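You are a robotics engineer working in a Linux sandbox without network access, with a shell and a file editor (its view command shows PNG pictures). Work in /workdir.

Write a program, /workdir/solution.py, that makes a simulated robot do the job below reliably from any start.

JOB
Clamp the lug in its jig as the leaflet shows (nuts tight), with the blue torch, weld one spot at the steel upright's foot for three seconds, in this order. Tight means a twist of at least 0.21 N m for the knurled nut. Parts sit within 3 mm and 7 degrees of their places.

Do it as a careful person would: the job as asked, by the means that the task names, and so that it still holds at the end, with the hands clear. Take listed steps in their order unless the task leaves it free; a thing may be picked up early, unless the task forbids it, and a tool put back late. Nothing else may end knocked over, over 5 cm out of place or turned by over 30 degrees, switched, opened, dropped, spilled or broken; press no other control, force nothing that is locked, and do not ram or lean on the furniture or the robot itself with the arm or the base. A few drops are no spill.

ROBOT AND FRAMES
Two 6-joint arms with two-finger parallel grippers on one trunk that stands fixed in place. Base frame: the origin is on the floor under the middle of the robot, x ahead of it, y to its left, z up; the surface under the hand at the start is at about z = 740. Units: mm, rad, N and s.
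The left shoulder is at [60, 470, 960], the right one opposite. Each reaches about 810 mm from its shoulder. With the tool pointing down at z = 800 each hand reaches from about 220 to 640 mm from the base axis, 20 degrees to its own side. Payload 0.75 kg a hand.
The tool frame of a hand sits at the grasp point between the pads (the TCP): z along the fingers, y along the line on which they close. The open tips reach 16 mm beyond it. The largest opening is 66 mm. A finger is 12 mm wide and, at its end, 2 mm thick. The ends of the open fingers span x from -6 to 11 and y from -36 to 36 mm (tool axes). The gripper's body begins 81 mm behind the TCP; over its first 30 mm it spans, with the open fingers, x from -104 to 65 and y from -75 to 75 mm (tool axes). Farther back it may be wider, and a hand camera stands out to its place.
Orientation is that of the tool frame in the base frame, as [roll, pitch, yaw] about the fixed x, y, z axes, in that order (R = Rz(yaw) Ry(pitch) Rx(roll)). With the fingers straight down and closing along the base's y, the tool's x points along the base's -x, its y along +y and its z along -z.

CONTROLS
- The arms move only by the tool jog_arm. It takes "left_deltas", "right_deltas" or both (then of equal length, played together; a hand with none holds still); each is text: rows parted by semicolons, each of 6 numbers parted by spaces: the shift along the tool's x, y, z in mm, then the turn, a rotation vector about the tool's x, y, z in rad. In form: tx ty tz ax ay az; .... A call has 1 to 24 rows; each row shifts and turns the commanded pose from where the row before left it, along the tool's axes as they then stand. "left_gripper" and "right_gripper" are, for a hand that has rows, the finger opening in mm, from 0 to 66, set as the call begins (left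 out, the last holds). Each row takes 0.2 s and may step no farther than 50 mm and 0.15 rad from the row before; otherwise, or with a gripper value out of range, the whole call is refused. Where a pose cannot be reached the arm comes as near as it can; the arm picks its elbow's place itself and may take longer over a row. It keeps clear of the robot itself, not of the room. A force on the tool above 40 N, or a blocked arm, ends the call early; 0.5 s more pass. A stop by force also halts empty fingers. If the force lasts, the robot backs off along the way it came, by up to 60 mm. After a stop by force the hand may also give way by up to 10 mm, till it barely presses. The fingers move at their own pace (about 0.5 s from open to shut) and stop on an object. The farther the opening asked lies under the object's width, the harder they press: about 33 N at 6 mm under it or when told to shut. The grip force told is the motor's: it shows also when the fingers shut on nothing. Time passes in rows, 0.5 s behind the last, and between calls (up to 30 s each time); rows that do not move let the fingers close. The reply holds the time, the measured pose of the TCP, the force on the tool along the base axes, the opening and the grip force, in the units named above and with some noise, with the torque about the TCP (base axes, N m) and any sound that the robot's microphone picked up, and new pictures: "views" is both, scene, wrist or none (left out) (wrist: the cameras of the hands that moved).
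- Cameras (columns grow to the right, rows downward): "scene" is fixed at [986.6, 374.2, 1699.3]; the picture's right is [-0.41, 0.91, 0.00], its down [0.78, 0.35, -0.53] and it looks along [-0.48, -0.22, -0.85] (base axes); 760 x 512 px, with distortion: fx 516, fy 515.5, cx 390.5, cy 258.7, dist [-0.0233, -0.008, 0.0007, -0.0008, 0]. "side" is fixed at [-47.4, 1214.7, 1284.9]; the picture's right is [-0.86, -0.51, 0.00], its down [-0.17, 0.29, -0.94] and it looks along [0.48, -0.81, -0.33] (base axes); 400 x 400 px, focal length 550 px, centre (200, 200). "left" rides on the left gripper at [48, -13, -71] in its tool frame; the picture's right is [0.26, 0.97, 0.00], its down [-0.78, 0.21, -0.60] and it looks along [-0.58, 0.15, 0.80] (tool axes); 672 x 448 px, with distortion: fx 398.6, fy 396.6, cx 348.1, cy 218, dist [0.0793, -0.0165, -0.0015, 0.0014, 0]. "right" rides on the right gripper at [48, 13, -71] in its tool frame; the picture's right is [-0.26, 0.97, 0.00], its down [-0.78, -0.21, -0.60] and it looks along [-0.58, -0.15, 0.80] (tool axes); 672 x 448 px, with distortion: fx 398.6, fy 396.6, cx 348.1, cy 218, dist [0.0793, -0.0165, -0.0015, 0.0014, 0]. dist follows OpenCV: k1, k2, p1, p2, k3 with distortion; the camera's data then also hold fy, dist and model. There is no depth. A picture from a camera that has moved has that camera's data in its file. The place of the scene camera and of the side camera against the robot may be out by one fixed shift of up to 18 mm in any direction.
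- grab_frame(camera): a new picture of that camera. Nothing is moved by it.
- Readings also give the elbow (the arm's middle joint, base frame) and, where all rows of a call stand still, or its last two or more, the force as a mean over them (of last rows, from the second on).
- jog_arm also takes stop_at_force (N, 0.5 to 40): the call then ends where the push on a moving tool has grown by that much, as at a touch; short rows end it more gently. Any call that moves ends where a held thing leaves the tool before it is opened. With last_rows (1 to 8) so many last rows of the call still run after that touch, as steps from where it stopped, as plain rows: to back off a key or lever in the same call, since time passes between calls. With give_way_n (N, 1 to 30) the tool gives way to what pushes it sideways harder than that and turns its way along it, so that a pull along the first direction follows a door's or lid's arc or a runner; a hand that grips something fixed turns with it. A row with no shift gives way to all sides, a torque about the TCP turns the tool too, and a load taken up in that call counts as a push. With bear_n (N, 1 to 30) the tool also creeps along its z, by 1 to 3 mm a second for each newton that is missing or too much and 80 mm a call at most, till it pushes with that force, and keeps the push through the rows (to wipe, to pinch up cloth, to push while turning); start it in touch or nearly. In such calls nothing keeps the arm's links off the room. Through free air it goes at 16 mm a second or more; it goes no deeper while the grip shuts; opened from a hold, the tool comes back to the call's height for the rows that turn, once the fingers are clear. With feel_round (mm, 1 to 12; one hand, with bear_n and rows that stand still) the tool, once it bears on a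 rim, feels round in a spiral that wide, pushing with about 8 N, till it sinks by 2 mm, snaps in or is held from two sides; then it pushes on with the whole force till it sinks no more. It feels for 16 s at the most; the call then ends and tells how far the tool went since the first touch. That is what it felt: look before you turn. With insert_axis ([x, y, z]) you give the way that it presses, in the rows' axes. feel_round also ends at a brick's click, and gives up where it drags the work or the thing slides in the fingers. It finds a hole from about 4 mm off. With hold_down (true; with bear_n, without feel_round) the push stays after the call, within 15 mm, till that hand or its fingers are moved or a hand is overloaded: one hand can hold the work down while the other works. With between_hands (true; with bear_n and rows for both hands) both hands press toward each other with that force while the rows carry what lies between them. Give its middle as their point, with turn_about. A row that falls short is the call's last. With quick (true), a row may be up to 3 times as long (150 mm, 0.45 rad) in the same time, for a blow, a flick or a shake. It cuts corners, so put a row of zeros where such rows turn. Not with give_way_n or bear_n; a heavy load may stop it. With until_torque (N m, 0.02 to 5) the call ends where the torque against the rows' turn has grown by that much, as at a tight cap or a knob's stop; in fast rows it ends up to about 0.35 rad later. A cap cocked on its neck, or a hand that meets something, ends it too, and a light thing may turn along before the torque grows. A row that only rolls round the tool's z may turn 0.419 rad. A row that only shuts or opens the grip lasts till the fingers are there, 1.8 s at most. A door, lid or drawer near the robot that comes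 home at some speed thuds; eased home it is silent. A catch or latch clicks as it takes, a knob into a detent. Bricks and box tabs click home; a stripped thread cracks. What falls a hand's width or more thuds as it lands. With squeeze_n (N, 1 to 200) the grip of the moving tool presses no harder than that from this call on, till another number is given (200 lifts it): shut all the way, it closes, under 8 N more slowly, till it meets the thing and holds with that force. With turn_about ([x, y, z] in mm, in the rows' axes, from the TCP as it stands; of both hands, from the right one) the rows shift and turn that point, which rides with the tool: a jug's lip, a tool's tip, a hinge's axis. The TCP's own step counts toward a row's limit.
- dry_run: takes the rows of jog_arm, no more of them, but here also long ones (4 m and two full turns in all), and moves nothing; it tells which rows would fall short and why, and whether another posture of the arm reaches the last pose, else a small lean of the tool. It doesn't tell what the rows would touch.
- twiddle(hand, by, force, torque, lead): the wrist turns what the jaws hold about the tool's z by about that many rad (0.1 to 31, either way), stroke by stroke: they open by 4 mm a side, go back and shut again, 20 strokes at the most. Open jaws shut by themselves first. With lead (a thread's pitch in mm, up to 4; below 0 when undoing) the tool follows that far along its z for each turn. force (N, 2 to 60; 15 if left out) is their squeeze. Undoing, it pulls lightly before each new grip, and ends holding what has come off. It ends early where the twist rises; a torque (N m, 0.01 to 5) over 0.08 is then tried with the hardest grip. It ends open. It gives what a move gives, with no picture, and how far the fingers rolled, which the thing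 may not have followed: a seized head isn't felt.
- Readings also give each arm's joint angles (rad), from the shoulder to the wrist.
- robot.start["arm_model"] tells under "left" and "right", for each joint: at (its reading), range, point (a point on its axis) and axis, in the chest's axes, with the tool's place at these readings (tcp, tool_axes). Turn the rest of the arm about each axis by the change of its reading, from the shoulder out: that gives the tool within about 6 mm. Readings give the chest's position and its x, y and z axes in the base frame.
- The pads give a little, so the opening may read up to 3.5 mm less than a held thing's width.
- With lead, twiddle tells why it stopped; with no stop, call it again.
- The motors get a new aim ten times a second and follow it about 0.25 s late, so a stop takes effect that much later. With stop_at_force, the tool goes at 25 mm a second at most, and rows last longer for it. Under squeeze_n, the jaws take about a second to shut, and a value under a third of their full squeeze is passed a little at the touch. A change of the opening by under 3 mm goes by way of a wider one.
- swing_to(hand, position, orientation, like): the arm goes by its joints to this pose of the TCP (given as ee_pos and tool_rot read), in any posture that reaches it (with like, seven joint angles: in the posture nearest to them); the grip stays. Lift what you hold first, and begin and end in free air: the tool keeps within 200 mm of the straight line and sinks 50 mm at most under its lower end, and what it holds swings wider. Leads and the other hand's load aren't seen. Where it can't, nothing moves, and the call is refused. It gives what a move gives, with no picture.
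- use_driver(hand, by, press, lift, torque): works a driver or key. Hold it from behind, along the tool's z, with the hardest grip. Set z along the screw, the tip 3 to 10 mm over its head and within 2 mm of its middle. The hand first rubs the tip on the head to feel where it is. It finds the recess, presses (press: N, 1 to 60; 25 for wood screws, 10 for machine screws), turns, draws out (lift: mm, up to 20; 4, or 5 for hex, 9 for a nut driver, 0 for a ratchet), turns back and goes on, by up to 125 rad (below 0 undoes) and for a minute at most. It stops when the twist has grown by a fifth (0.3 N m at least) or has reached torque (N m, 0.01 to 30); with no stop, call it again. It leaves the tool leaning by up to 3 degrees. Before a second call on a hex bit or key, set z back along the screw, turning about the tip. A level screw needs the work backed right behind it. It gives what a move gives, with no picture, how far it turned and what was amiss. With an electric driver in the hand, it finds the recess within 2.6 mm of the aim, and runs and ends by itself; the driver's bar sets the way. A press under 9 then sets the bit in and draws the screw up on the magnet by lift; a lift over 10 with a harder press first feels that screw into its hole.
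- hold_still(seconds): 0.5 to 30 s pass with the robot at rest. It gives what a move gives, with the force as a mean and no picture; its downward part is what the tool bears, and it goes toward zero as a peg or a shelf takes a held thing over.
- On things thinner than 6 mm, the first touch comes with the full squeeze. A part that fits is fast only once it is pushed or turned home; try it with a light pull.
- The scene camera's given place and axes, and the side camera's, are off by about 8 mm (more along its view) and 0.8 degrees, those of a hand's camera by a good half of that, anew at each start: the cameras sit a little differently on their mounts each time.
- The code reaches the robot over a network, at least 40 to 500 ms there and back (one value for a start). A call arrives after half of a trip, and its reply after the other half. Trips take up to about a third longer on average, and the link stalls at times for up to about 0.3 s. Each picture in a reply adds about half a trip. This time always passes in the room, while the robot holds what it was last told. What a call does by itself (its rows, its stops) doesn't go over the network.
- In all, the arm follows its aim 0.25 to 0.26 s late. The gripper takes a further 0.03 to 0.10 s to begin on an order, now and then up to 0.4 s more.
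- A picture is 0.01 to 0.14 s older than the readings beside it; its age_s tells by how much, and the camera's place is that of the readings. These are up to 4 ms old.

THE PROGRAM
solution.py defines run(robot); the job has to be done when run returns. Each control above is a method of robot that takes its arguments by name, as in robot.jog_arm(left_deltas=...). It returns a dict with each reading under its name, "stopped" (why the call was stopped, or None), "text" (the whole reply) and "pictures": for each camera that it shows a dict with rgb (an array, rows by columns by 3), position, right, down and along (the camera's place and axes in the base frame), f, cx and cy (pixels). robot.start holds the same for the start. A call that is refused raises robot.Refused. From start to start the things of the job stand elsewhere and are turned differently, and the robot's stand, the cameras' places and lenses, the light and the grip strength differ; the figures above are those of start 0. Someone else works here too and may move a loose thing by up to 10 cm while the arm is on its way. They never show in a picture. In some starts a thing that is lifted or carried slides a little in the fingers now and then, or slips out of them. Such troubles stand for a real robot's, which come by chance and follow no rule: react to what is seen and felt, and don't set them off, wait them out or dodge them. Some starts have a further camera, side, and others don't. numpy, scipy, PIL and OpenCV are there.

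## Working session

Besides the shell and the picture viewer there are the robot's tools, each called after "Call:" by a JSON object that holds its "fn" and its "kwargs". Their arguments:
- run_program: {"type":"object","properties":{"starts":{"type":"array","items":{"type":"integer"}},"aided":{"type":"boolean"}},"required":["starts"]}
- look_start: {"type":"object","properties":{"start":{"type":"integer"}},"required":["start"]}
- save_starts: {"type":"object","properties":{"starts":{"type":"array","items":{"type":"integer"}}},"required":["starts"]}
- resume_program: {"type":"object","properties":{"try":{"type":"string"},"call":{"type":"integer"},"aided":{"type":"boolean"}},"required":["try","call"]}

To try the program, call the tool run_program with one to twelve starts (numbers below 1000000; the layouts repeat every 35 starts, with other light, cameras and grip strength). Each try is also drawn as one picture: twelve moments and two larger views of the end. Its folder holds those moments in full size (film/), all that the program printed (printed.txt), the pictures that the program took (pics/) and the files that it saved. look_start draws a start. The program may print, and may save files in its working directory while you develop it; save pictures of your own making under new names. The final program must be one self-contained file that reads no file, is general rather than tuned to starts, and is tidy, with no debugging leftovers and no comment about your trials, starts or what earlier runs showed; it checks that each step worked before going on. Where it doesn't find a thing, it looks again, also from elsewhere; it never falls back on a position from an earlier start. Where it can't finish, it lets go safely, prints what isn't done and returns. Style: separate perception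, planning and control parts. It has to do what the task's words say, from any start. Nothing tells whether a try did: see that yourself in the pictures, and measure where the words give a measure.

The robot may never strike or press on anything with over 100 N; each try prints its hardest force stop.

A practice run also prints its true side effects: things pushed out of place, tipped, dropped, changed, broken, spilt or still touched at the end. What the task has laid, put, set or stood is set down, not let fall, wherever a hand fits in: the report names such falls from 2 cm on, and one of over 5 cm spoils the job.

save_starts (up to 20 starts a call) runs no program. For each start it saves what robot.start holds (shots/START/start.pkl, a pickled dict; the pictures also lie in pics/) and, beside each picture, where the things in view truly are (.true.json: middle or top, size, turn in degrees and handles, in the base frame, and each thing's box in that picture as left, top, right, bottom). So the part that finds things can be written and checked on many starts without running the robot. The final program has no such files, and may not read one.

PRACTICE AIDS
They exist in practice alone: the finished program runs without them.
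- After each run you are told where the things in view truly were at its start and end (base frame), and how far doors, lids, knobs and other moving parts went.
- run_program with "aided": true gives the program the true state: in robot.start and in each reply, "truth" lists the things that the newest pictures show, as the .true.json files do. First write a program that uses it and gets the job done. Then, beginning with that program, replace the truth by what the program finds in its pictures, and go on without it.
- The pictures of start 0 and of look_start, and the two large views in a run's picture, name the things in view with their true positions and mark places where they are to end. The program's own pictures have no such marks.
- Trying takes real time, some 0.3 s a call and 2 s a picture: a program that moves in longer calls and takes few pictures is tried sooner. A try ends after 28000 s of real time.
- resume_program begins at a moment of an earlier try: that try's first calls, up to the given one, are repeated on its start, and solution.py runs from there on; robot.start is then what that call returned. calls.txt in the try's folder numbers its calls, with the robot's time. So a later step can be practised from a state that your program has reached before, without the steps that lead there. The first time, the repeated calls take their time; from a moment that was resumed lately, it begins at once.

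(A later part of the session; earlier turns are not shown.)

```bash
cd /workdir; cat src/j_job.py
```

```text
# ======================================================================================
# Control: the job
# ======================================================================================

LIGHT, HARD = 8, 200  # squeezes in N; the hard one leaves the grip its whole strength
TIGHT = 0.21  # N m
PITCH = 1.25  # of the studs' thread
WELD_SECONDS = 3.3  # with a margin for a gripper that begins late


class Job:
    def __init__(self, robot):
        self.robot, self.arms = robot, [Arm(robot, "left"), Arm(robot, "right")]
        self.bench = Bench()
        self.planner = Planner(self.bench, self.arms)
        self.at_work, self.taken_at = None, np.zeros(3)  # the thing that a hand last went for, and where
        self.before = None  # the overview from before the step
        self.welded = False

    def other(self, arm):
        return self.arms[arm is self.arms[0]]

    def travel(self, arm, posture, **options):
        arm.swing(*self.planner.route(arm, posture), **options)

    def rest(self, arm):
        if np.abs(arm.wanted - REST).max() > 0.02:
            self.travel(arm, REST)

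    def views(self, *arms):
        views = {arm: arm.view() for arm in arms}
        for arm, view in views.items():
            other = self.other(arm)
            if apart(arm.tool, other.tool)[0] < 350:
                mask_hand(view, other.tool, other.gap, HAND_HULLS)
        return views

    def look_from(self, arm, posture):
        self.rest(self.other(arm))
        self.travel(arm, posture, opening=OPEN)
        return arm.view()

    # ---- Looking around

    def find_jig(self):
        """Put the world's origin under the jig."""
        for point, arm in itertools.product([(20, -20, 0), (20, -160, 0), (20, 120, 0), (120, 0, 0)], self.arms[::-1]):
            posture = self.planner.overlook(arm, np.array(point), 370)
            tool = None if posture is None else self.bench.find_jig(self.look_from(arm, posture))
            if tool is not None:
                offset = (arm.tool - tool)[:3, 3] * [1, 1, 0]
                for each in self.arms:
                    each.calibration.origin += offset
                return
        raise Trouble("the jig was not found")

    def calibrate(self, arm):
        for _ in range(10):
            self.bench.watch({arm: self.look_from(arm, self.planner.lesson(arm))}, [self.bench.jig])
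            if len(arm.calibration.sightings) == 5:
                note("terms", np.degrees(arm.calibration.terms[:8]), arm.calibration.terms[8:], arm.mount[:3, 3])  #DBG
                return
        raise Trouble(f"the {arm.hand} camera does not make out the jig")

    def overview(self):
        """The scene camera's view, with both arms drawn back."""
        for arm in self.arms:
            self.rest(arm)
        picture = self.robot.grab_frame(camera="scene")["pictures"]["scene"]
        return View(picture, Frame(np.eye(4)), pose(-self.arms[0].calibration.origin) @ camera_pose(picture))

    def examine(self, thing, clues):
        """Look from three sides for a thing that may be near some points. Tells whether it is."""
        thing.rest_at(pose(clues.mean(0) - thing.middle) @ thing.place)
        arm = self.arms[bool(thing.middle[1] + self.arms[0].calibration.origin[1] < 0)]
        views = [self.look_from(arm, posture) for posture in self.planner.around(arm, thing)]
        return bool(views) and self.bench.examine(views, thing, clues)

    def look_for(self, sets, point, distance, fallen):
        """Look down on a point and strike off the sets that show. Gives the points where others were only glimpsed."""
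        arm, glimpses = self.arms[bool(point[1] < 0)], []
        posture = self.planner.overlook(arm, np.r_[point[:2], 0], distance)
        if sets and posture is not None:
            view = self.look_from(arm, posture)
            for members in list(sets):
                share = self.bench.spot(view, members, fallen)
                if share and (self.examine(members[0], members[0].middle[None]) if fallen else share > 0.55):
                    self.bench.things += members
                    sets.remove(members)
                elif share and not fallen:
                    glimpses.append(members[0].middle)
        return glimpses

    def search(self, sets, points, fallen=False):
        """Look down on points, one after the other, till each set of things is found."""
        self.bench.things, self.bench.surveyed = self.bench.besides(*sum(sets, [])), False
        for distance, point in itertools.product((250, 300) if fallen else (330, 260), points):
            for glimpse in self.look_for(sets, point, distance, fallen):
                self.look_for(sets, glimpse, 250, fallen)
            if not sets:
                return
        raise Trouble("not found: " + ", ".join(members[0].kind.name for members in sets), attempts=2)

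    def survey(self):
        self.find_jig()
        for arm, side, kinds in ((self.arms[1], -1, (TORCH, NUT, NUT)), (self.arms[0], 1, (BOARD, CLAMP, CLAMP))):
            self.calibrate(arm)
            self.search([new_set(kind) for kind in kinds], sweep(side))
        self.bench.surveyed = True

    def find_again(self, thing):
        """Find out where a thing is now and how it lies, and where the board is if it stood on that."""
        company = [other for other in self.bench.set_of(thing) if other is not thing]
        if company and company[0].kind is BOARD:
            self.search([company], sweep_from(company[0].middle))
        rested = thing.middle if self.bench.borne(thing) else self.taken_at
        likely, balls = (rested + thing.middle) / 2, np.vstack([arm_balls(arm, REST, OPEN) for arm in self.arms])
        patches = self.bench.changes(self.before, self.overview(), balls, thing.shape.radius) + [(1.2, rested[None])]
        patches.sort(key=lambda patch: (np.linalg.norm(patch[1].mean(0) - likely) + 200) / patch[0])
        note("PATCHES", likely, [(round(float(s), 1), *p.mean(0)[:2].round().tolist()) for s, p in patches], versus(thing))  #DBG
        self.bench.surveyed = False
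        if not any(self.examine(thing, points) for _, points in patches[:5]):
            self.search([[thing]], sweep_from(likely), fallen=True)
        self.bench.surveyed = True

    # ---- Taking and setting down

    def take(self, move):
        arm, thing, kind = move.arm, move.thing, move.thing.kind
        self.at_work, self.taken_at, planned = thing, thing.middle, thing.place
        width, approach = move.pinch.width, move.grasp @ skew(move.askew, move.toward)
        view = self.look_from(arm, within_reach(arm, shift(z=30) @ backed(planned @ approach, 70)))
        if not self.bench.locate(view, thing, 12) or apart(planned, thing.place)[1] > 25:
            raise Trouble(f"the {kind.name} has moved")
        arm.glide(backed(thing.place @ approach, 35))
        if not self.bench.locate(arm.view(), thing, 4) or apart(planned, thing.place)[1] > 25:
            raise Trouble(f"the {kind.name} has moved")
        tool = thing.place @ approach
        arm.glide(backed(tool, 22), pace=4, opening=opening_for(move.pinch, move.askew))
        arm.settle(backed(tool, 16), 1.2)
        arm.glide(backed(tool, 3), pace=3)
        arm.settle(tool, 0.8)
        miss = to_step(inv(arm.tool @ pose(PAD)) @ tool @ pose(PAD))
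        arm.grip(0, squeeze_n=HARD)
        note("gripped", arm.gap, deg(miss))  #DBG
        if not 0.8 * width - 2.5 < arm.gap < 1.05 * width + 2.2 + move.askew / 4:
            raise Trouble(f"the fingers missed the {kind.name}")
        arm.held, arm.held_gap = thing, min(arm.gap, width)
        arm.hold = pose(PAD) @ from_step(miss * [1, 0, 1, 0, 1, 0]) @ inv(move.grasp @ pose(PAD))
        arm.glide(shift(z=kind.entry + 16) @ tool, pace=3, free=False)

    def sight(self, arms, anchors, learn=True):
        """Look at what the first arm holds. Gives the tool's pose on it, as that arm has to be told it here."""
        arm, thing, views = arms[0], arms[0].held, self.views(*arms)
        if not shown(self.bench.watch(views, anchors, learn=learn), thing, least=0.52):
            self.bench.refit_hold(views, arm)
            if not shown(self.bench.watch(views, anchors, learn=False), thing, least=0.4):
                raise Trouble(f"the {thing.kind.name} does not show in the fingers")
        seen = pose(thing.place[:3, 3], (arm.tool @ arm.hold)[:3, :3])
        return inv(seen) @ arm.tool

    def bring(self, move, above, aside=0.0, watched=False):
        """Carry what the arm holds to above its goal, and get the other arm to look on. Gives the arms that look."""
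        arm, helper, kind = move.arm, self.other(move.arm), move.thing.kind
        tool = move.goal @ inv(arm.hold)
        self.travel(arm, within_reach(arm, shift(0, aside, above + 45) @ tool))
        arm.glide(shift(0, aside, above + 18) @ tool, pace=8)
        arm.glide(shift(0, aside, above) @ tool, pace=5)
        if watched:
            posture = self.planner.viewpoint(helper, arm, [tool, arm.tool, backed(tool, 35)],
                                             Thing(kind, Frame(shift(z=kind.entry) @ move.goal)))
            if posture is not None:
                self.travel(helper, posture, opening=OPEN)
                return [arm, helper]
        return [arm]

    def sink(self, arms, anchors, goal, entry, depth):
        """Steer the held thing down by sight till it is at `depth` or gets no farther. Gives its offset then."""
        arm, waits, pressed, expected = arms[0], 0, 0.0, np.inf
        for _ in range(16):
            self.sight(arms, anchors, learn=False)
            offset = (arm.held.place - goal)[:3, 3]
            sideways, height = -offset[:2].clip(-3, 3), offset[2]
            pressed = pressed + height - expected if height < entry + 1.5 else 0.0
            pressed = max(0.0, pressed, (arm.tool - arm.calibration.tool(arm.wanted))[2, 3] - 3)
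            note("      SINK", deg(mismatch(goal, arm.held.place)), "pressed %.1f" % pressed, waits, "q1 %.3f" % arm.q[1])  #DBG
            if height < depth + 0.6 or pressed > 5:
                break
            if height > entry + 4:
                down = 0.7 * (height - entry - 1)
            elif height > entry - 1.5 and np.linalg.norm(sideways) > (0.5 + 0.1 * waits if entry else 3) and waits < 5:
                down, waits = 0.0, waits + 1
            else:
                down = min(3.5 if height > entry - 2 else 7, height - depth + 1.5, 7.5 - pressed)
            if arm.steer(0.8 * sideways, down):
                break
            expected = height - down
        return offset

    def lower(self, arms, anchors, goal, entry=0.0, caught=2.5, depth=0.0, aside=0.0):
        """Bring the held thing down onto its goal, which meets it at `entry` and guides it from `caught` on."""
        arm = arms[0]
        for aim in np.vstack([np.zeros((2, 2)), circle(0, 0, 1.2, 4)]):
            for hover in (shift(0, 0.8 * aside, entry + 14), shift(0, 0.3 * aside, entry + 7)):
                tool = goal @ self.sight(arms, anchors)
                if clearance(shift(z=caught) @ tool, arm.gap, self.bench.besides(arm.held)) < -2:
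                    raise Trouble(f"the {arm.held.kind.name} has slid too far in the fingers")
                arm.glide(hover @ tool, pace=3)
            x, y, z = self.sink(arms, anchors, shift(*aim) @ goal, entry, depth)
            if z < caught and np.hypot(x, y) < (1.9 if entry else 5):
                return
            lifts = [shift(-x, aside - y, max(z, entry) + height - z) for height in (10, 26)]
            arm.glide(shift(z=max(3, entry - z)) @ arm.tool, *(lifts @ arm.tool), pace=3, free=False)
        raise Trouble(f"the {arm.held.kind.name} does not go down onto its place")

    def lay_down(self, move):
        """Set the held thing down on the table: by sight if it is held as planned."""
        arm, thing = move.arm, move.thing
        arms = self.bring(move, 25)
        if move.pinch:
            self.lower(arms, self.bench.fixed, move.goal)
        else:
            arm.glide(shift(z=-1) @ move.goal @ inv(arm.hold), pace=2, free=False)
        arm.let_go()
        thing.rest_at(move.goal)
        if not self.bench.locate(arm.view(), thing, 8, SURE):
            self.find_again(thing)

    def insert(self, move):
        """Put the held thing on its seat, let go, and see that it rests there."""
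        arm, thing, kind = move.arm, move.thing, move.thing.kind
        arms = self.bring(move, kind.entry + 25, kind.aside, True)
        self.lower(arms, self.bench.fixed, move.goal, kind.entry, kind.caught, kind.depth, kind.aside)
        x, y, z = thing.place[:3, 3]
        if kind is NUT:
            self.rest(self.other(arm))
            self.start_thread(arm, shift(x, y, z))
            arms = [arm]
        arm.let_go()
        thing.rest_at(pose((x, y, z if kind is NUT else move.goal[2, 3]), move.goal[:3, :3]))
        if not self.bench.confirm(self.views(*arms), thing, move.goal):
            raise Trouble(f"the {kind.name} does not rest on its seat")
        self.rest(self.other(arm))

    def install(self, kind, seat, whim):
        """Take one step toward having a part of this kind fixed on the seat. Tells whether it is."""
        for thing in self.bench.loose(kind):
            if thing.sits_on(seat):
                if kind is NUT:
                    checkpoint("on_stud", self)  #DBG
                    self.screw_down(thing, seat, whim)
                self.bench.fix(thing, seat)
                return True
        move = self.planner.next_move(self.bench.loose(kind), seat, whim)
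        note("MOVE", kind.name, move.arm.hand, "final" if move.final else six(move.goal), "%.1f" % move.cost, "pinch", kind.pinches.index(move.pinch), "askew", move.askew, describe(move.thing.place @ move.grasp), "->", describe(move.goal @ move.grasp))  #DBG
        self.take(move)
        checkpoint("taken", self)  #DBG
        (self.insert if move.final else self.lay_down)(move)
        return False

    def inspect(self, whim):
        """Look again at the parts that merely stand in slots. They count as loose till they are installed anew."""
        arm, parts = self.arms[0], [thing for thing in self.bench.things if thing.kind in (UPRIGHT, GUSSET)]
        self.bench.fixed = [thing for thing in self.bench.fixed if thing not in parts]
        views = {arm: self.look_from(arm, self.planner.side_view(arm, (-0.6, 1, 1), whim))}
        for thing in parts:
            if not self.bench.confirm(views, thing, thing.place):
                self.find_again(thing)
        return True

    # ---- The nuts

    def start_thread(self, arm, axis):
        """Turn a nut that has just been put on its stud as far as the hand gets."""
        tools = axis @ shift(z=-1.5) @ rz(-np.arange(0, 121, STROKE_STEP)) @ inv(axis) @ arm.tool
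        room = clearance(tools, opening_for(NUT.pinches[0]), self.bench.besides(arm.held))
        good = (arm.calibration.margin(tools) > 0.04) & (room > 1)
        count = np.argmin(np.r_[True, good[1:], False])
        arm.follow([arm.calibration.joints(tool) for tool in tools[:count]], free=False)
        note("started", 6 * count, arm.gap, arm.force, arm.moment)  #DBG

    def nut_height(self, arm, nut, seat):
        """Measure how high a nut on its stud is above its seat."""
        x, y, _ = nut.place[:3, 3]
        if not shown(self.bench.watch(self.views(arm), self.bench.fixed, nut), nut):
            raise Trouble("the nut does not show on its stud")
        nut.rest_at(shift(x, y, max(nut.place[2, 3], seat[2, 3])))
        return nut.place[2, 3] - seat[2, 3]

    @staticmethod
    def stroke(arm, nut, grasps, squeeze, legs=1):
        """Take the hand round the nut and, open, back again. Gives the twist (N m) that it read after each leg."""
        arm.settle(nut.place @ grasps[0], 1.5)
        postures, twists = [arm.calibration.joints(nut.place @ grasp) for grasp in grasps], []
        if squeeze:
            arm.grip(0, rows=3, squeeze_n=squeeze)
        if arm.gap < NUT.pinches[0].width - 6:
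            raise Trouble("the fingers missed the nut")
        for leg in np.array_split(postures[1:], legs):
            arm.follow(leg, free=not squeeze)
            twists.append((arm.moment + np.cross(arm.force, arm.tool[:3, :3] @ PAD) / 1000)[2])
        note("stroke %s at %.2f gap %.1f" % (squeeze, nut.place[2, 3] - 40, arm.gap), "twist", np.array(twists), "grip", REC.last[arm.hand + "_finger_force"], versus(nut))  #DBG
        arm.follow(postures[-1:] * 2 + postures[::-1], opening=opening_for(NUT.pinches[0]))
        return np.array(twists)

    def run_down(self, arm, nut, seat, grasps):
        """Turn a nut with long strokes, a good way farther than it seems to need. The light grip slips once it is down."""
        advance = PITCH * STROKE_STEP * (len(grasps) - 1) / 360
        x, y, _ = nut.place[:3, 3]
        heights = np.arange(self.nut_height(arm, nut, seat), -2, -advance)
        arm.glide(nut.place @ grasps[0], pace=3)
        for height in heights:
            nut.rest_at(shift(x, y, seat[2, 3] + max(0, height)))
            self.stroke(arm, nut, grasps, LIGHT)
        if self.nut_height(arm, nut, seat) > 2:
            raise Trouble("the nut does not run down its stud")

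    def tighten(self, arm, nut, grasps):
        """Turn a nut with short, hard strokes, till several of them have met more twist than is asked for."""
        grasps = grasps[max(0, len(grasps) // 2 - 2):][:5]
        stroke = functools.partial(self.stroke, arm, nut, grasps, legs=len(grasps) - 1)
        arm.glide(nut.place @ grasps[0])
        idle, firm = (stroke(0) + stroke(0)) / 2, 0
        for _ in range(24):
            firm += max(stroke(HARD) - idle) > TIGHT
            if firm == 4:
                break
        if not firm:
            raise Trouble("the nut does not get tight")

    def screw_down(self, nut, seat, whim):
        self.at_work = nut
        nut.rest_at(shift(*seat[:2, 3], nut.place[2, 3]))
        arm, grasps = self.planner.strokes(nut, whim)
        note("STROKES", arm.hand, len(grasps), describe(grasps[0]), describe(grasps[-1]))  #DBG
        self.rest(self.other(arm))
        self.travel(arm, within_reach(arm, shift(z=45) @ nut.place @ grasps[0]), opening=opening_for(NUT.pinches[0]))
        arm.glide(shift(z=22) @ nut.place @ grasps[0], pace=6)
        self.run_down(arm, nut, seat, grasps)
        checkpoint("run_down", self)  #DBG
        self.tighten(arm, nut, grasps)
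        arm.let_go()
        arm.anchor()

    # ---- The weld

    def aim(self, arms, goal):
        """Shift the torch by sight till its nozzle is where it is in the goal."""
        arm, torch = arms[0], arms[0].held
        for mm in (12, 5, 1.5, 0, 0, 0):
            self.sight(arms, self.bench.fixed)
            note("nozzle", apply(arm.held.place, NOZZLE[:3, 3]) - CORNER, "turned %.1f" % apart(torch.place, goal)[1])  #DBG
            if apart(torch.place, goal)[1] > 12:
                raise Trouble("the torch turns in the fingers")
            miss = mismatch(torch.place @ NOZZLE, goal @ NOZZLE)[:3]
            if np.all(abs(miss) < (4, 2, 2)):
                break
            arm.glide(pose(miss + (0, -mm, mm)) @ arm.tool, pace=2)

    @staticmethod
    def squeeze_trigger(arm):
        """Hold the trigger down for the weld's time. The fingers shut and open equally late after their orders."""
        arm.grip(50, rows=1)
        before = arm.time
        arm.grip(50, rows=1)
        began, overhead = arm.time, min(arm.time - before - ROW, 1.2)
        try:
            arm.grip(0, rows=2, squeeze_n=HARD)
            down = "click" in arm.heard or -3 < arm.gap - TORCH.pinches[0].width < 3.5
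            note("trigger", arm.time - began, arm.gap, arm.heard)  #DBG
            if down:
                arm.grip(0, rows=max(1, round((began + WELD_SECONDS - arm.time - overhead) / ROW)))
            note("held", arm.time - began)  #DBG
        finally:
            arm.grip(OPEN, rows=1)
        return down

    def tack(self, move):
        """Weld the spot: one hand holds the torch at the corner, and the other squeezes its trigger."""
        arm, other, torch = move.arm, self.other(move.arm), move.thing
        self.bring(move, 85, -40)
        for height in (50, 25):
            self.sight([arm], self.bench.fixed)
            note("pivot", six(move.grasp @ arm.hold))  #DBG
            move, squeeze = self.planner.weld(torch)
            note("WELD again", round(move.cost, 2), ypr(move.goal), (move.goal @ NOZZLE)[:3, 2], squeeze[:3, 1:3].T.ravel())  #DBG
            arm.glide(shift(0, -25, height) @ move.goal @ move.grasp, pace=5)
        self.travel(other, within_reach(other, backed(move.goal @ squeeze, 110)), opening=OPEN)
        lookout = other.wanted
        try:
            self.aim([arm, other], move.goal)
            for distance in (45, 0):
                other.glide(backed(torch.place @ squeeze, distance), pace=6)
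                self.sight([arm, other], self.bench.fixed)
            other.settle(torch.place @ squeeze, 1)
            note("nozzle", apply(arm.held.place, NOZZLE[:3, 3]) - CORNER)  #DBG
            checkpoint("aimed", self)  #DBG
            if abs(np.linalg.norm((torch.place @ NOZZLE)[:3, 3] - CORNER) - STANDOFF) > 5.5:
                raise Trouble("the nozzle is not at the corner")
            self.welded = self.squeeze_trigger(other)
            if not self.welded:
                raise Trouble("the trigger did not go down")
        finally:
            if other.wanted is not lookout:
                other.glide(backed(other.tool, 70), free=False)
                other.swing(lookout)
            self.rest(other)
        arm.glide(shift(0, -20, 40) @ arm.tool)

    def hang_up(self, arm):
        """Put the torch back in its stand. It goes there high up, which lifts its hose clear of the forks."""
        torch, (stand,) = arm.held, self.bench.loose(STAND)
        move = Move(0, arm, torch, goal=stand.place @ CRADLE)
        arm.swing(within_reach(arm, shift(z=290 - torch.place[2, 3]) @ arm.tool),
                  within_reach(arm, shift(20, -20, 190) @ move.goal @ inv(arm.hold)))
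        self.lower(self.bring(move, 45, watched=True), [stand], move.goal, caught=6, depth=2)
        if apart(torch.place, move.goal)[1] > 5:
            raise Trouble("the torch does not go down into its stand")
        arm.glide(shift(z=-2) @ move.goal @ inv(arm.hold), pace=2, free=False)
        arm.let_go()
        torch.rest_at(move.goal)
        if not self.bench.locate(arm.view(), torch, 5):
            raise Trouble("the torch does not rest in its stand")

    def check_bead(self, whim):
        """Look for the bead, from a second side if need be. Without one, the spot counts as not welded."""
        arm = self.arms[1]
        for way in ((-0.3, -1, 1), (0.3, -1, 1.4)):
            view = self.look_from(arm, self.planner.side_view(arm, way, whim))
            self.bench.watch({arm: view}, self.bench.fixed)
            if self.bench.bead(view):
                return True
        self.welded = False
        raise Trouble("no bead shows at the corner")

    def weld(self, whim):
        """Take one step toward the spot being welded and the torch being back. Tells whether they are."""
        (torch,), (stand,) = self.bench.loose(TORCH), self.bench.loose(STAND)
        if not self.welded:
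            move, _ = self.planner.weld(torch, whim)
            note("WELD", round(move.cost, 2), ypr(move.goal), (move.goal @ NOZZLE)[:3, 2], describe(move.grasp))  #DBG
            self.take(move)
            self.tack(move)
        elif max(apart(torch.place, stand.place @ CRADLE)) < 20:
            return self.check_bead(whim)
        else:
            move = self.planner.next_move([torch], stand.place @ CRADLE, whim)
            self.take(move)
        self.hang_up(move.arm)
        return False

    # ---- The whole

    def free_hands(self, anywhere=False):
        """Get the empty hands clear of the things, and set down what a hand still holds."""
        for arm in sorted(self.arms, key=lambda arm: arm.held is not None):
            arm.anchor()
            if arm.held:
                arm.swing(within_reach(arm, shift(z=35) @ arm.tool), free=False)
                if arm.held.kind is TORCH and not anywhere:
                    self.hang_up(arm)
                else:
                    self.lay_down(self.planner.put_aside(arm))
            elif arm.tool[2, 3] < TALLEST:
                arm.let_go()
            self.rest(arm)

    def persist(self, step):
        """Repeat a step till it tells that it is done. After a trouble, clear up and look what is where."""
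        self.before, self.at_work, troubles, upset = self.overview(), None, [], False
        for _ in range(24):
            try:
                if upset:
                    self.free_hands()
                    if self.at_work:
                        self.find_again(self.at_work)
                    self.at_work, upset = None, False
                    checkpoint("recovered", self)  #DBG
                if step(whim=0.3 * len(troubles)):
                    return
            except Trouble as trouble:
                note("TROUBLE", trouble); checkpoint("trouble", self)  #DBG
                troubles.append(str(trouble))
                upset = True
                if troubles.count(str(trouble)) >= trouble.attempts or len(troubles) > 9:
                    raise
        raise Trouble("the attempts lead nowhere")

    def steps(self):
        """The job's steps in their order, each with its name."""
        fitting = [(f"tighten a {kind.name}" if kind is NUT else f"seat a {kind.name}",
                    functools.partial(self.install, kind, seat)) for kind, seat in LEAFLET]
        refitting = [(f"re{name} if it has shifted", step) for name, step in fitting[-3:]]
        return fitting + [("look the parts over", self.inspect), *refitting,
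                          ("weld the spot and put the torch back", self.weld)]
```

```bash
cd /workdir; cp -r src src_bak_040; cat src/f_bench.py
```

```text
# ======================================================================================
# Perception: the things on the table
# ======================================================================================

WORK_AREA = np.array([[-280.0, -630.0], [290.0, 620.0]])
TABLE_EDGE = -185.0  # its x on the robot's side
TALLEST = 125.0  # no thing in the work area reaches this high
SEEN, SURE = 0.45, 0.58  # the share of its edges that a thing has to show where it is expected, and elsewhere


class Thing(Body):
    """A thing whose frame rides on a second one: the fingertips, or a level frame that a set of things shares."""

    def __init__(self, kind, base, local=np.eye(4)):
        super().__init__(kind.shape, Frame(local, None, base))
        self.kind = kind

    @property
    def place(self):
        return self.frame.world

    @property
    def middle(self):
        return apply(self.place, self.shape.middle)

    def rest_at(self, place):
        base = pose(apply(place, self.shape.middle))
        self.frame = Frame(inv(base) @ place, None, Frame(base))

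    def sits_on(self, seat):
        """Whether it is in its place on the jig; a nut may still be at the top of its stud."""
        limits = spread([2, 2, 7.5], [5, 5, 8]) if self.kind is NUT else spread(2, 5)
        return any(np.all(abs(to_step(inv(seat) @ self.place @ twin)) < limits) for twin in self.kind.twins)


def new_set(kind):
    base = Frame(np.eye(4))
    return [Thing(member, base, local) for member, local in SETS[kind]]


def scatter(points, attitudes, blur, count):
    """Random poses: near one of the points, in one of the attitudes, and turned any way about the vertical."""
    places = CHANCE.choice(points, count) + CHANCE.normal(0, 1, (count, 3)) * blur
    return pose(places) @ rz(CHANCE.uniform(0, 360, count)) @ CHANCE.choice(np.array(attitudes), count)


def in_work_area(points, edge=-np.inf):
    return np.all(points[..., :2] == points[..., :2].clip(*WORK_AREA), -1) & (points[..., 0] > edge)


def room_at(points, things):
    """How far points are from the nearest of the things, up to 50 mm."""
    room = np.full(points.shape[:-1], 50.0)
    for thing in things:
        near = np.linalg.norm(points - thing.place[:3, 3], axis=-1) < thing.shape.size + 50
        for prism in thing.shape.prisms if near.any() else ():
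            room[near] = np.minimum(room[near], prism.distance(apply(inv(thing.place @ prism.place), points[near])))
    return room


def shown(fit, body=None, view=None, points=15, least=SEEN):
    share, count = fit.support(body, view)
    return share > least and count > points


def evidence(fit):
    share, count = fit.support()
    return (share - 0.4) * count ** 0.5


class Bench:
    """What is known of the jig and of the things around it."""

    def __init__(self):
        self.jig = Thing(JIG, Frame(np.eye(4)))
        self.things = [self.jig]
        self.fixed = [self.jig]
        self.surveyed = False

    def loose(self, kind):
        return [t for t in self.things if t.kind is kind and t not in self.fixed]

    def fix(self, thing, seat):
        thing.rest_at(shift(*(thing.place - seat)[:2, 3].clip(-0.3, 0.3)) @ seat)
        self.fixed.append(thing)

    def besides(self, *things):
        return [t for t in self.things if t not in things]

    def set_of(self, thing):
        return [t for t in self.things if t.frame.parent is thing.frame.parent]

    def skyline(self, points, held):
        """How high the things near each point may reach."""
        heights = np.full(points.shape[:-1], 0.0 if self.surveyed else TALLEST)
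        for thing in self.besides(held):
            near = np.linalg.norm(points[..., :2] - thing.place[:2, 3], axis=-1) < 1.3 * thing.shape.size + 30
            heights[near] = heights[near].clip(apply(thing.place, thing.shape.corners)[:, 2].max())
        return heights

    def _with_hiders(self, things):
        return things + [Body(t.shape, t.frame, 0) for t in self.besides(*things)
                         if any(apart(t.place, other.place)[0] < t.shape.size + 110 for other in things)]

    def find_jig(self, view):
        """Where the tool that took a view is in the jig's frame, if the view shows the jig."""
        ahead = pose(view.at_height([view.centre * [1, 0.6]], 0)[0])
        place = hunt([view], JIG.shape, ahead @ from_step(step_grid([170, 170, 0, 0, 0, 18], [10, 10, 1, 1, 1, 4.5])))[0]
        view.frame = Frame(inv(place) @ view.frame.world, spread([40, 40, 15], 5))
        search([view], [self.jig], view.frame, step_grid([6, 6, 18, 0, 0, 3], [2, 2, 3, 1, 1, 1]), 6)
        fit = Fit([view], [self.jig], (16, 12, 8, 6, 4, 3))
        show(fit, "find_jig"); note("find_jig", "%.2f %d" % fit.support())  #DBG
        return view.frame.world if shown(fit, points=120, least=SURE) else None

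    def _clues(self, view, kind, height):
        """Places on the table worth a closer look: patches of a kind's colour or, for bare steel, edges."""
        mask = view.tinted(kind.tint) if kind.tint else view.edge_maps(2).max(0) > 0.35
        mask = (mask & (view.sight == View.FAR)).astype(np.uint8)
        for known in self.things:
            corners = apply(known.place, known.shape.corners + 3 * unit(known.shape.corners - known.shape.middle))
            if known.kind is kind and view.depths(corners).min() > 20:
                cv2.fillConvexPoly(mask, cv2.convexHull(view.project(corners).astype(np.int32)), 0)
        if not mask.any():
            return np.zeros((0, 3))
        if kind.tint:
            _, _, stats, centres = cv2.connectedComponentsWithStats(mask)
            points = view.at_height(centres[1:], height)
            extents = np.sqrt(stats[1:, cv2.CC_STAT_AREA]) * view.depths(points) / view.focal[0] / kind.shape.radius
            points = points[(extents > 0.3) & (extents < 2.5)]
        else:
            points = view.at_height(np.argwhere(mask)[:, ::-1], height)
        near = np.linalg.norm(points - view.camera[:3, 3], axis=1) < 340 + 3 * kind.shape.radius
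        return points[near & in_work_area(points, -np.inf if kind.tint else TABLE_EDGE)] * [1, 1, 0]

    def _choose(self, views, members, places, level):
        """Put a set of things where its first one, at one of the places, fits the views best. Gives that fit."""
        first, base, options = members[0], members[0].frame.parent, []
        rivals = [t for t in self.besides(first) if t.kind is first.kind]
        for place in [*places, None]:
            place = max(options, key=lambda option: option[0])[1] if place is None else place
            if len(members) == 1:
                first.rest_at(place)
                base = first.frame.parent
            base.local = base.expected = place @ inv(first.frame.local)
            base.sigma = spread([20, 20, 3], [0.5, 0.5, 20]) if level else spread(20, 20)
            for view in views[:-1]:
                view.frame = Frame(view.frame.expected, spread(1.5, 0.3))
            fit = Fit(views, self._with_hiders(members), (8, 5, 3))
            options.append((evidence(fit) - 100 * any(np.linalg.norm(t.middle - first.middle) < 12 for t in rivals), place))
            base.sigma, base.expected = None, base.local
        show(fit, first.kind.name); note("choose", first.kind.name, six(first.place), ["%.2f %d" % fit.support(None, v) for v in views], np.array([o[0] for o in options[:-1]]).round(1), versus(first))  #DBG
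        return fit

    def _lying(self, thing, clues, count):
        """Random poses in which a thing could lie near the clues: flat or leaning, on the table or on what is there."""
        shape = thing.shape
        tilts = from_step(CHANCE.normal(0, spread(0, 1), (300, 6)) * CHANCE.choice([0, 12, 60], (300, 1)))
        attitudes = [shape.resting(tilt @ rest) for tilt in tilts for rest in thing.kind.rests]
        if thing.kind is TORCH:  # it may also lie across its stand
            attitudes += list(shift(45, 0, 75) @ from_step(CHANCE.normal(0, spread(12, [25, 8, 0]), (1500, 6))))
        places = scatter(clues * [1, 1, 0], attitudes, [min(25, 4 + 0.15 * shape.radius)] * 2 + [0], count)
        low, high = places[:, :2, 3].min(0) - 2 * shape.size, places[:, :2, 3].max(0) + 2 * shape.size
        cells = np.moveaxis(np.mgrid[low[0]:high[0]:6, low[1]:high[1]:6, 2:60:4], 0, -1)
        relief = ((room_at(cells, self.besides(thing)) < 0) * (cells[..., 2] + 2)).max(-1)
        corners = apply_each(places, shape.corners[::1 + len(shape.corners) // 40])
        below = relief[tuple(np.round((corners[..., :2] - low) / 6).astype(int).T)].T
        places[:, 2, 3] += (below - corners[..., 2]).max(1).clip(0) * CHANCE.uniform(0, 3, count).clip(0, 1)
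        return places

    def spot(self, view, members, fallen):
        """Look for a set of things, or for one that may lie any way up. Gives the share of it that is in sight."""
        kind = members[0].kind
        standing = kind.shape.resting(kind.rests[0]) if fallen else SETS[kind][0][1]
        if fallen and not kind.tint:
            view.discount(self.things, 2.3 * kind.shape.radius * view.focal[0] / (view.camera[2, 3] - 20))
        clues = self._clues(view, kind, apply(standing, kind.shape.middle)[2] + 5 if kind.tint else 15)
        if not len(clues):
            return 0.0
        if fallen:
            guesses = self._lying(members[0], clues, 15000 if kind.tint else 50000)
        else:
            guesses = scatter(clues, [standing], [min(25, 0.3 * kind.shape.radius)] * 2 + [0], 12000)
        fit = self._choose([view], members, hunt([view], kind.shape, guesses, not fallen), not fallen)
        found = shown(fit, members[0], points=25) and shown(fit, least=SURE) and (not fallen or self.borne(members[0]))
        points = apply(members[0].place, kind.shape.edges[:, :3])
        return found * view.shows(view.project(points), view.depths(points)).mean()

    def borne(self, thing):
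        """Whether a thing is near enough to the table, or to others, to rest on them."""
        points = apply(thing.place, thing.shape.edges[:, :3])
        return thing.kind is TORCH or -7 < min(points[:, 2].min(), room_at(points, self.besides(thing)).min()) < 12

    def examine(self, views, thing, clues):
        """Measure, from several sides, how a thing lies near the clues. Tells whether it is there."""
        nearby = pose(thing.middle) @ from_step(CHANCE.normal(0, spread(5, 10), (1000, 6))) @ pose(-thing.middle)
        guesses = np.vstack([nearby @ thing.place, self._lying(thing, clues, 30000)])
        fit = self._choose(views, [thing], [thing.place, *hunt(views, thing.shape, guesses, False)], False)
        whole = sum(Trace(view, thing, [thing]).weights.sum() for view in views)
        return (self.borne(thing) and shown(fit, points=0.55 * whole, least=SURE)
                and all(shown(fit, None, view, 0) for view in views[-2:]))

    def changes(self, before, after, balls, radius):
        """Patches in which a fixed camera sees something new beside the balls, each as its strength and its points."""
        after.frame.sigma = spread(40, 1)
        search([after], self.things, after.frame, step_grid([50, 50, 0, 0, 0, 0], [2, 2, 1, 1, 1, 1]), 2)
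        sizes = (balls[:, 3] + 20) * after.focal[0] / after.depths(balls[:, :3]).clip(100)
        for centre, size in zip(after.project(balls[:, :3]).clip(-1e4, 1e4), sizes):
            cv2.circle(after.sight, np.round(centre).astype(int), int(size), 0, -1)
        news = after.news(before)
        points, patches = after.at_height(np.argwhere(news >= 0)[:, ::-1], 15), []
        strengths = news[news >= 0] * in_work_area(points, TABLE_EDGE)
        while strengths.max(initial=0) > 0.4 and len(patches) < 8:
            near = np.linalg.norm(points - points[strengths.argmax()], axis=1) < radius + 15
            patches.append((strengths.max(), points[near & (strengths > 0.5 * strengths.max())]))
            strengths[near] = 0
        if REC: cv2.imwrite(f"v{REC.n:04d}a_change.png", np.hstack([after.rgb[..., ::-1], cv2.applyColorMap(np.uint8((news * 128).clip(0, 255)), cv2.COLORMAP_JET)]))  #DBG
        return patches

    def refit_hold(self, views, arm):
        """Find a thing that has slid or turned far in the fingers."""
        steps = step_grid([16, 0, 16, 0, 100, 0], [2, 1, 2, 1, 5, 1])
        guesses = views[arm].frame.world @ pose(PAD) @ from_step(steps) @ pose(-PAD) @ arm.hold
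        views = {other: view for other, view in views.items() if other is not arm} | {arm: views[arm]}
        places = hunt(views.values(), arm.held.shape, guesses, False)
        if shown(self._choose(list(views.values()), [arm.held], [arm.held.place, *places], False), points=50):
            arm.hold = inv(views[arm].frame.world) @ arm.held.place

    def locate(self, view, thing, span, least=SEEN):
        """Measure a resting thing anew, as the arm that took the view finds it. Tells whether it is there."""
        members, base = self.set_of(thing), thing.frame.parent
        bodies, before = self._with_hiders(members), (thing.frame, base.local, thing.frame.local)
        is_round = thing.kind is NUT and abs(thing.place[2, 2]) > 0.95
        twist = 0 if is_round else span * 35 / max(t.shape.radius for t in members)
        base.sigma = spread([20, 20, 2.5], [0.5, 0.5, 0.05 + 3 * twist])
        steps = step_grid([span, span, 3, 0, 0, twist], [span / 8, span / 8, 3, 1, 1, twist / 4 + 0.01])
        search([view], bodies, base, steps, 5)
        if len(members) > 1 and thing.kind is not BOARD:
            thing.frame.sigma = spread([2, 1, 0.3], 0.7)
        fit = Fit([view], bodies, (8, 6, 4, 3))
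        base.sigma = thing.frame.sigma = None
        show(fit, thing.kind.name); note("locate", thing.kind.name, six(thing.place), "moved", deg(mismatch(before[1] @ before[2], thing.place)), "%.2f %d" % fit.support(thing), "%.2f %d" % fit.support(), versus(thing))  #DBG
        if thing.kind in (CLAMP, PLATE) and len(members) == 1:  # only their holes tell their ends apart
            fit = self._choose([view], members, [thing.place, thing.place @ rz(180)], True)
        if shown(fit, thing, points=0 if len(members) > 1 else 15) and shown(fit, least=least):
            return True
        thing.frame, base.local, thing.frame.local = before
        return False

    def confirm(self, views, thing, seat):
        """Measure a thing that should rest on a seat. Tells whether it does."""
        fit = self.watch(views, self.fixed, thing)
        note("SET", thing.kind.name, thing.sits_on(seat), "%.2f %d" % fit.support(thing), deg(mismatch(seat, thing.place)))  #DBG
        return shown(fit, thing) and thing.sits_on(seat)

    @staticmethod
    def bead(view):
        """Whether a bead breaks the even line of the corner."""
        along, across = np.meshgrid(np.arange(-26.0, 27), np.arange(-6.0, 7))
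        points = CORNER + np.stack([along, across.clip(None, 0), across.clip(0)], -1)
        pixels = view.project(points.reshape(-1, 3)).reshape(*along.shape, 2)
        strip = cv2.remap(view.tones, pixels.astype(np.float32), None, cv2.INTER_LINEAR)
        marks = abs(strip - np.median(strip, 1, keepdims=True)).mean((0, 2))
        note("BEAD", np.convolve(marks, np.ones(6) / 6, "valid").max(), np.median(marks), marks.argmax() - 26)  #DBG
        if REC: u, v = view.project(CORNER[None])[0].astype(int); cv2.imwrite(f"bead_{REC.n}.png", view.rgb[max(0, v - 45):v + 45, max(0, u - 70):u + 70, ::-1])  #DBG
        return np.convolve(marks, np.ones(6) / 6, "valid").max() > 2 * np.median(marks) + 3

    def watch(self, views, anchors, unsure=None, learn=True):
        """Place the arms' cameras by things at rest, and with them what the hands hold and one thing that may have moved.

        `views` maps arms to their views. With `learn`, sightings of the jig go into the arms' calibration.
        """
        held = [arm.held for arm in views if arm.held]
        for arm, view in views.items():
            if arm.held:
                arm.held.frame = Frame(pose(-PAD) @ arm.hold, None, Frame(pose(PAD), None, view.frame))
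        bodies = self._with_hiders(anchors + held + [unsure] * (unsure is not None))
        for arm, view in reversed(views.items()):
            mm, degrees = arm.calibration.doubt(arm.q)
            view.frame.sigma = spread(1.5 * mm + 0.7, 1.5 * degrees + 0.15)
            if mm > 2.5 or degrees > 0.7:
                spans = np.repeat([min(12, 3 * mm), min(10, 3 * degrees)], 3)
                search([view], bodies, view.frame, step_grid(spans, np.maximum(spans / [1, 1, 1, 6, 6, 3], 1)), 12, anchors)
            steps = step_grid([3, 3, 4, 1.5, 1.5, 2], [1.5, 1.5, 2, 0.75, 0.75, 1])
            search(views.values() if arm.held else [view], bodies, view.frame, steps, 4, anchors + held * bool(arm.held))
        slips = [(thing, thing.frame, spread([0.1, 0.2, 0.1], [3, 0.1, 0.1]), step_grid([0, 0, 0, 8, 0, 0], [1] * 6))
                 for thing in anchors if thing.kind is UPRIGHT]  # it rocks in its slot
        slips += [(thing, thing.frame.parent, spread([3, 0.4, 3], [1, 8, 1]),
                   step_grid([6, 0, 6, 0, 14, 0], [1, 1, 1, 1, 2, 1])) for thing in held]
        if unsure:
            slips.append((unsure, unsure.frame, spread([2, 2, 6], [2, 2, 0.1 if unsure.kind is NUT else 4]),
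                          step_grid([3, 3, 10, 0, 0, 0], [1] * 6)))
        for thing, frame, sigma, steps in slips:
            frame.sigma = sigma
            unmoved, moved = (search(views.values(), bodies, frame, each, 4, [thing]) for each in (0 * steps[:1], steps))
            if thing in held and not learn and moved < unmoved + 0.06:
                frame.local, frame.sigma = frame.expected, sigma / 8
        fit = Fit(list(views.values()), bodies, (8, 6, 4, 3))
        for arm, view in views.items():
            tool = view.frame.world
            if learn and shown(fit, self.jig, view, 60) and shown(fit, None, view):
                axes = np.kron(np.eye(2), tool[:3, :3])
                arm.calibration.add(arm.q, tool, axes @ view.frame.covariance @ axes.T)
            if arm.held and shown(fit, arm.held, least=0.4):
                arm.hold = inv(tool) @ arm.held.place
            note("watch", arm.hand, "moved", deg(mismatch(view.frame.expected, tool)), ["%.2f %d" % fit.support(t, view) for t in [anchors[0], None] + held + [unsure] * (unsure is not None)], "F", arm.force)  #DBG
        for t in held + [unsure] * (unsure is not None): note("   ", t.kind.name, six(t.place), "slip", six(inv(t.frame.parent.expected) @ t.frame.parent.local), versus(t))  #DBG
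        show(fit, "watch")  #DBG
        for frame in [view.frame for view in views.values()] + [slip[1] for slip in slips]:
            frame.sigma = None
        return fit
```

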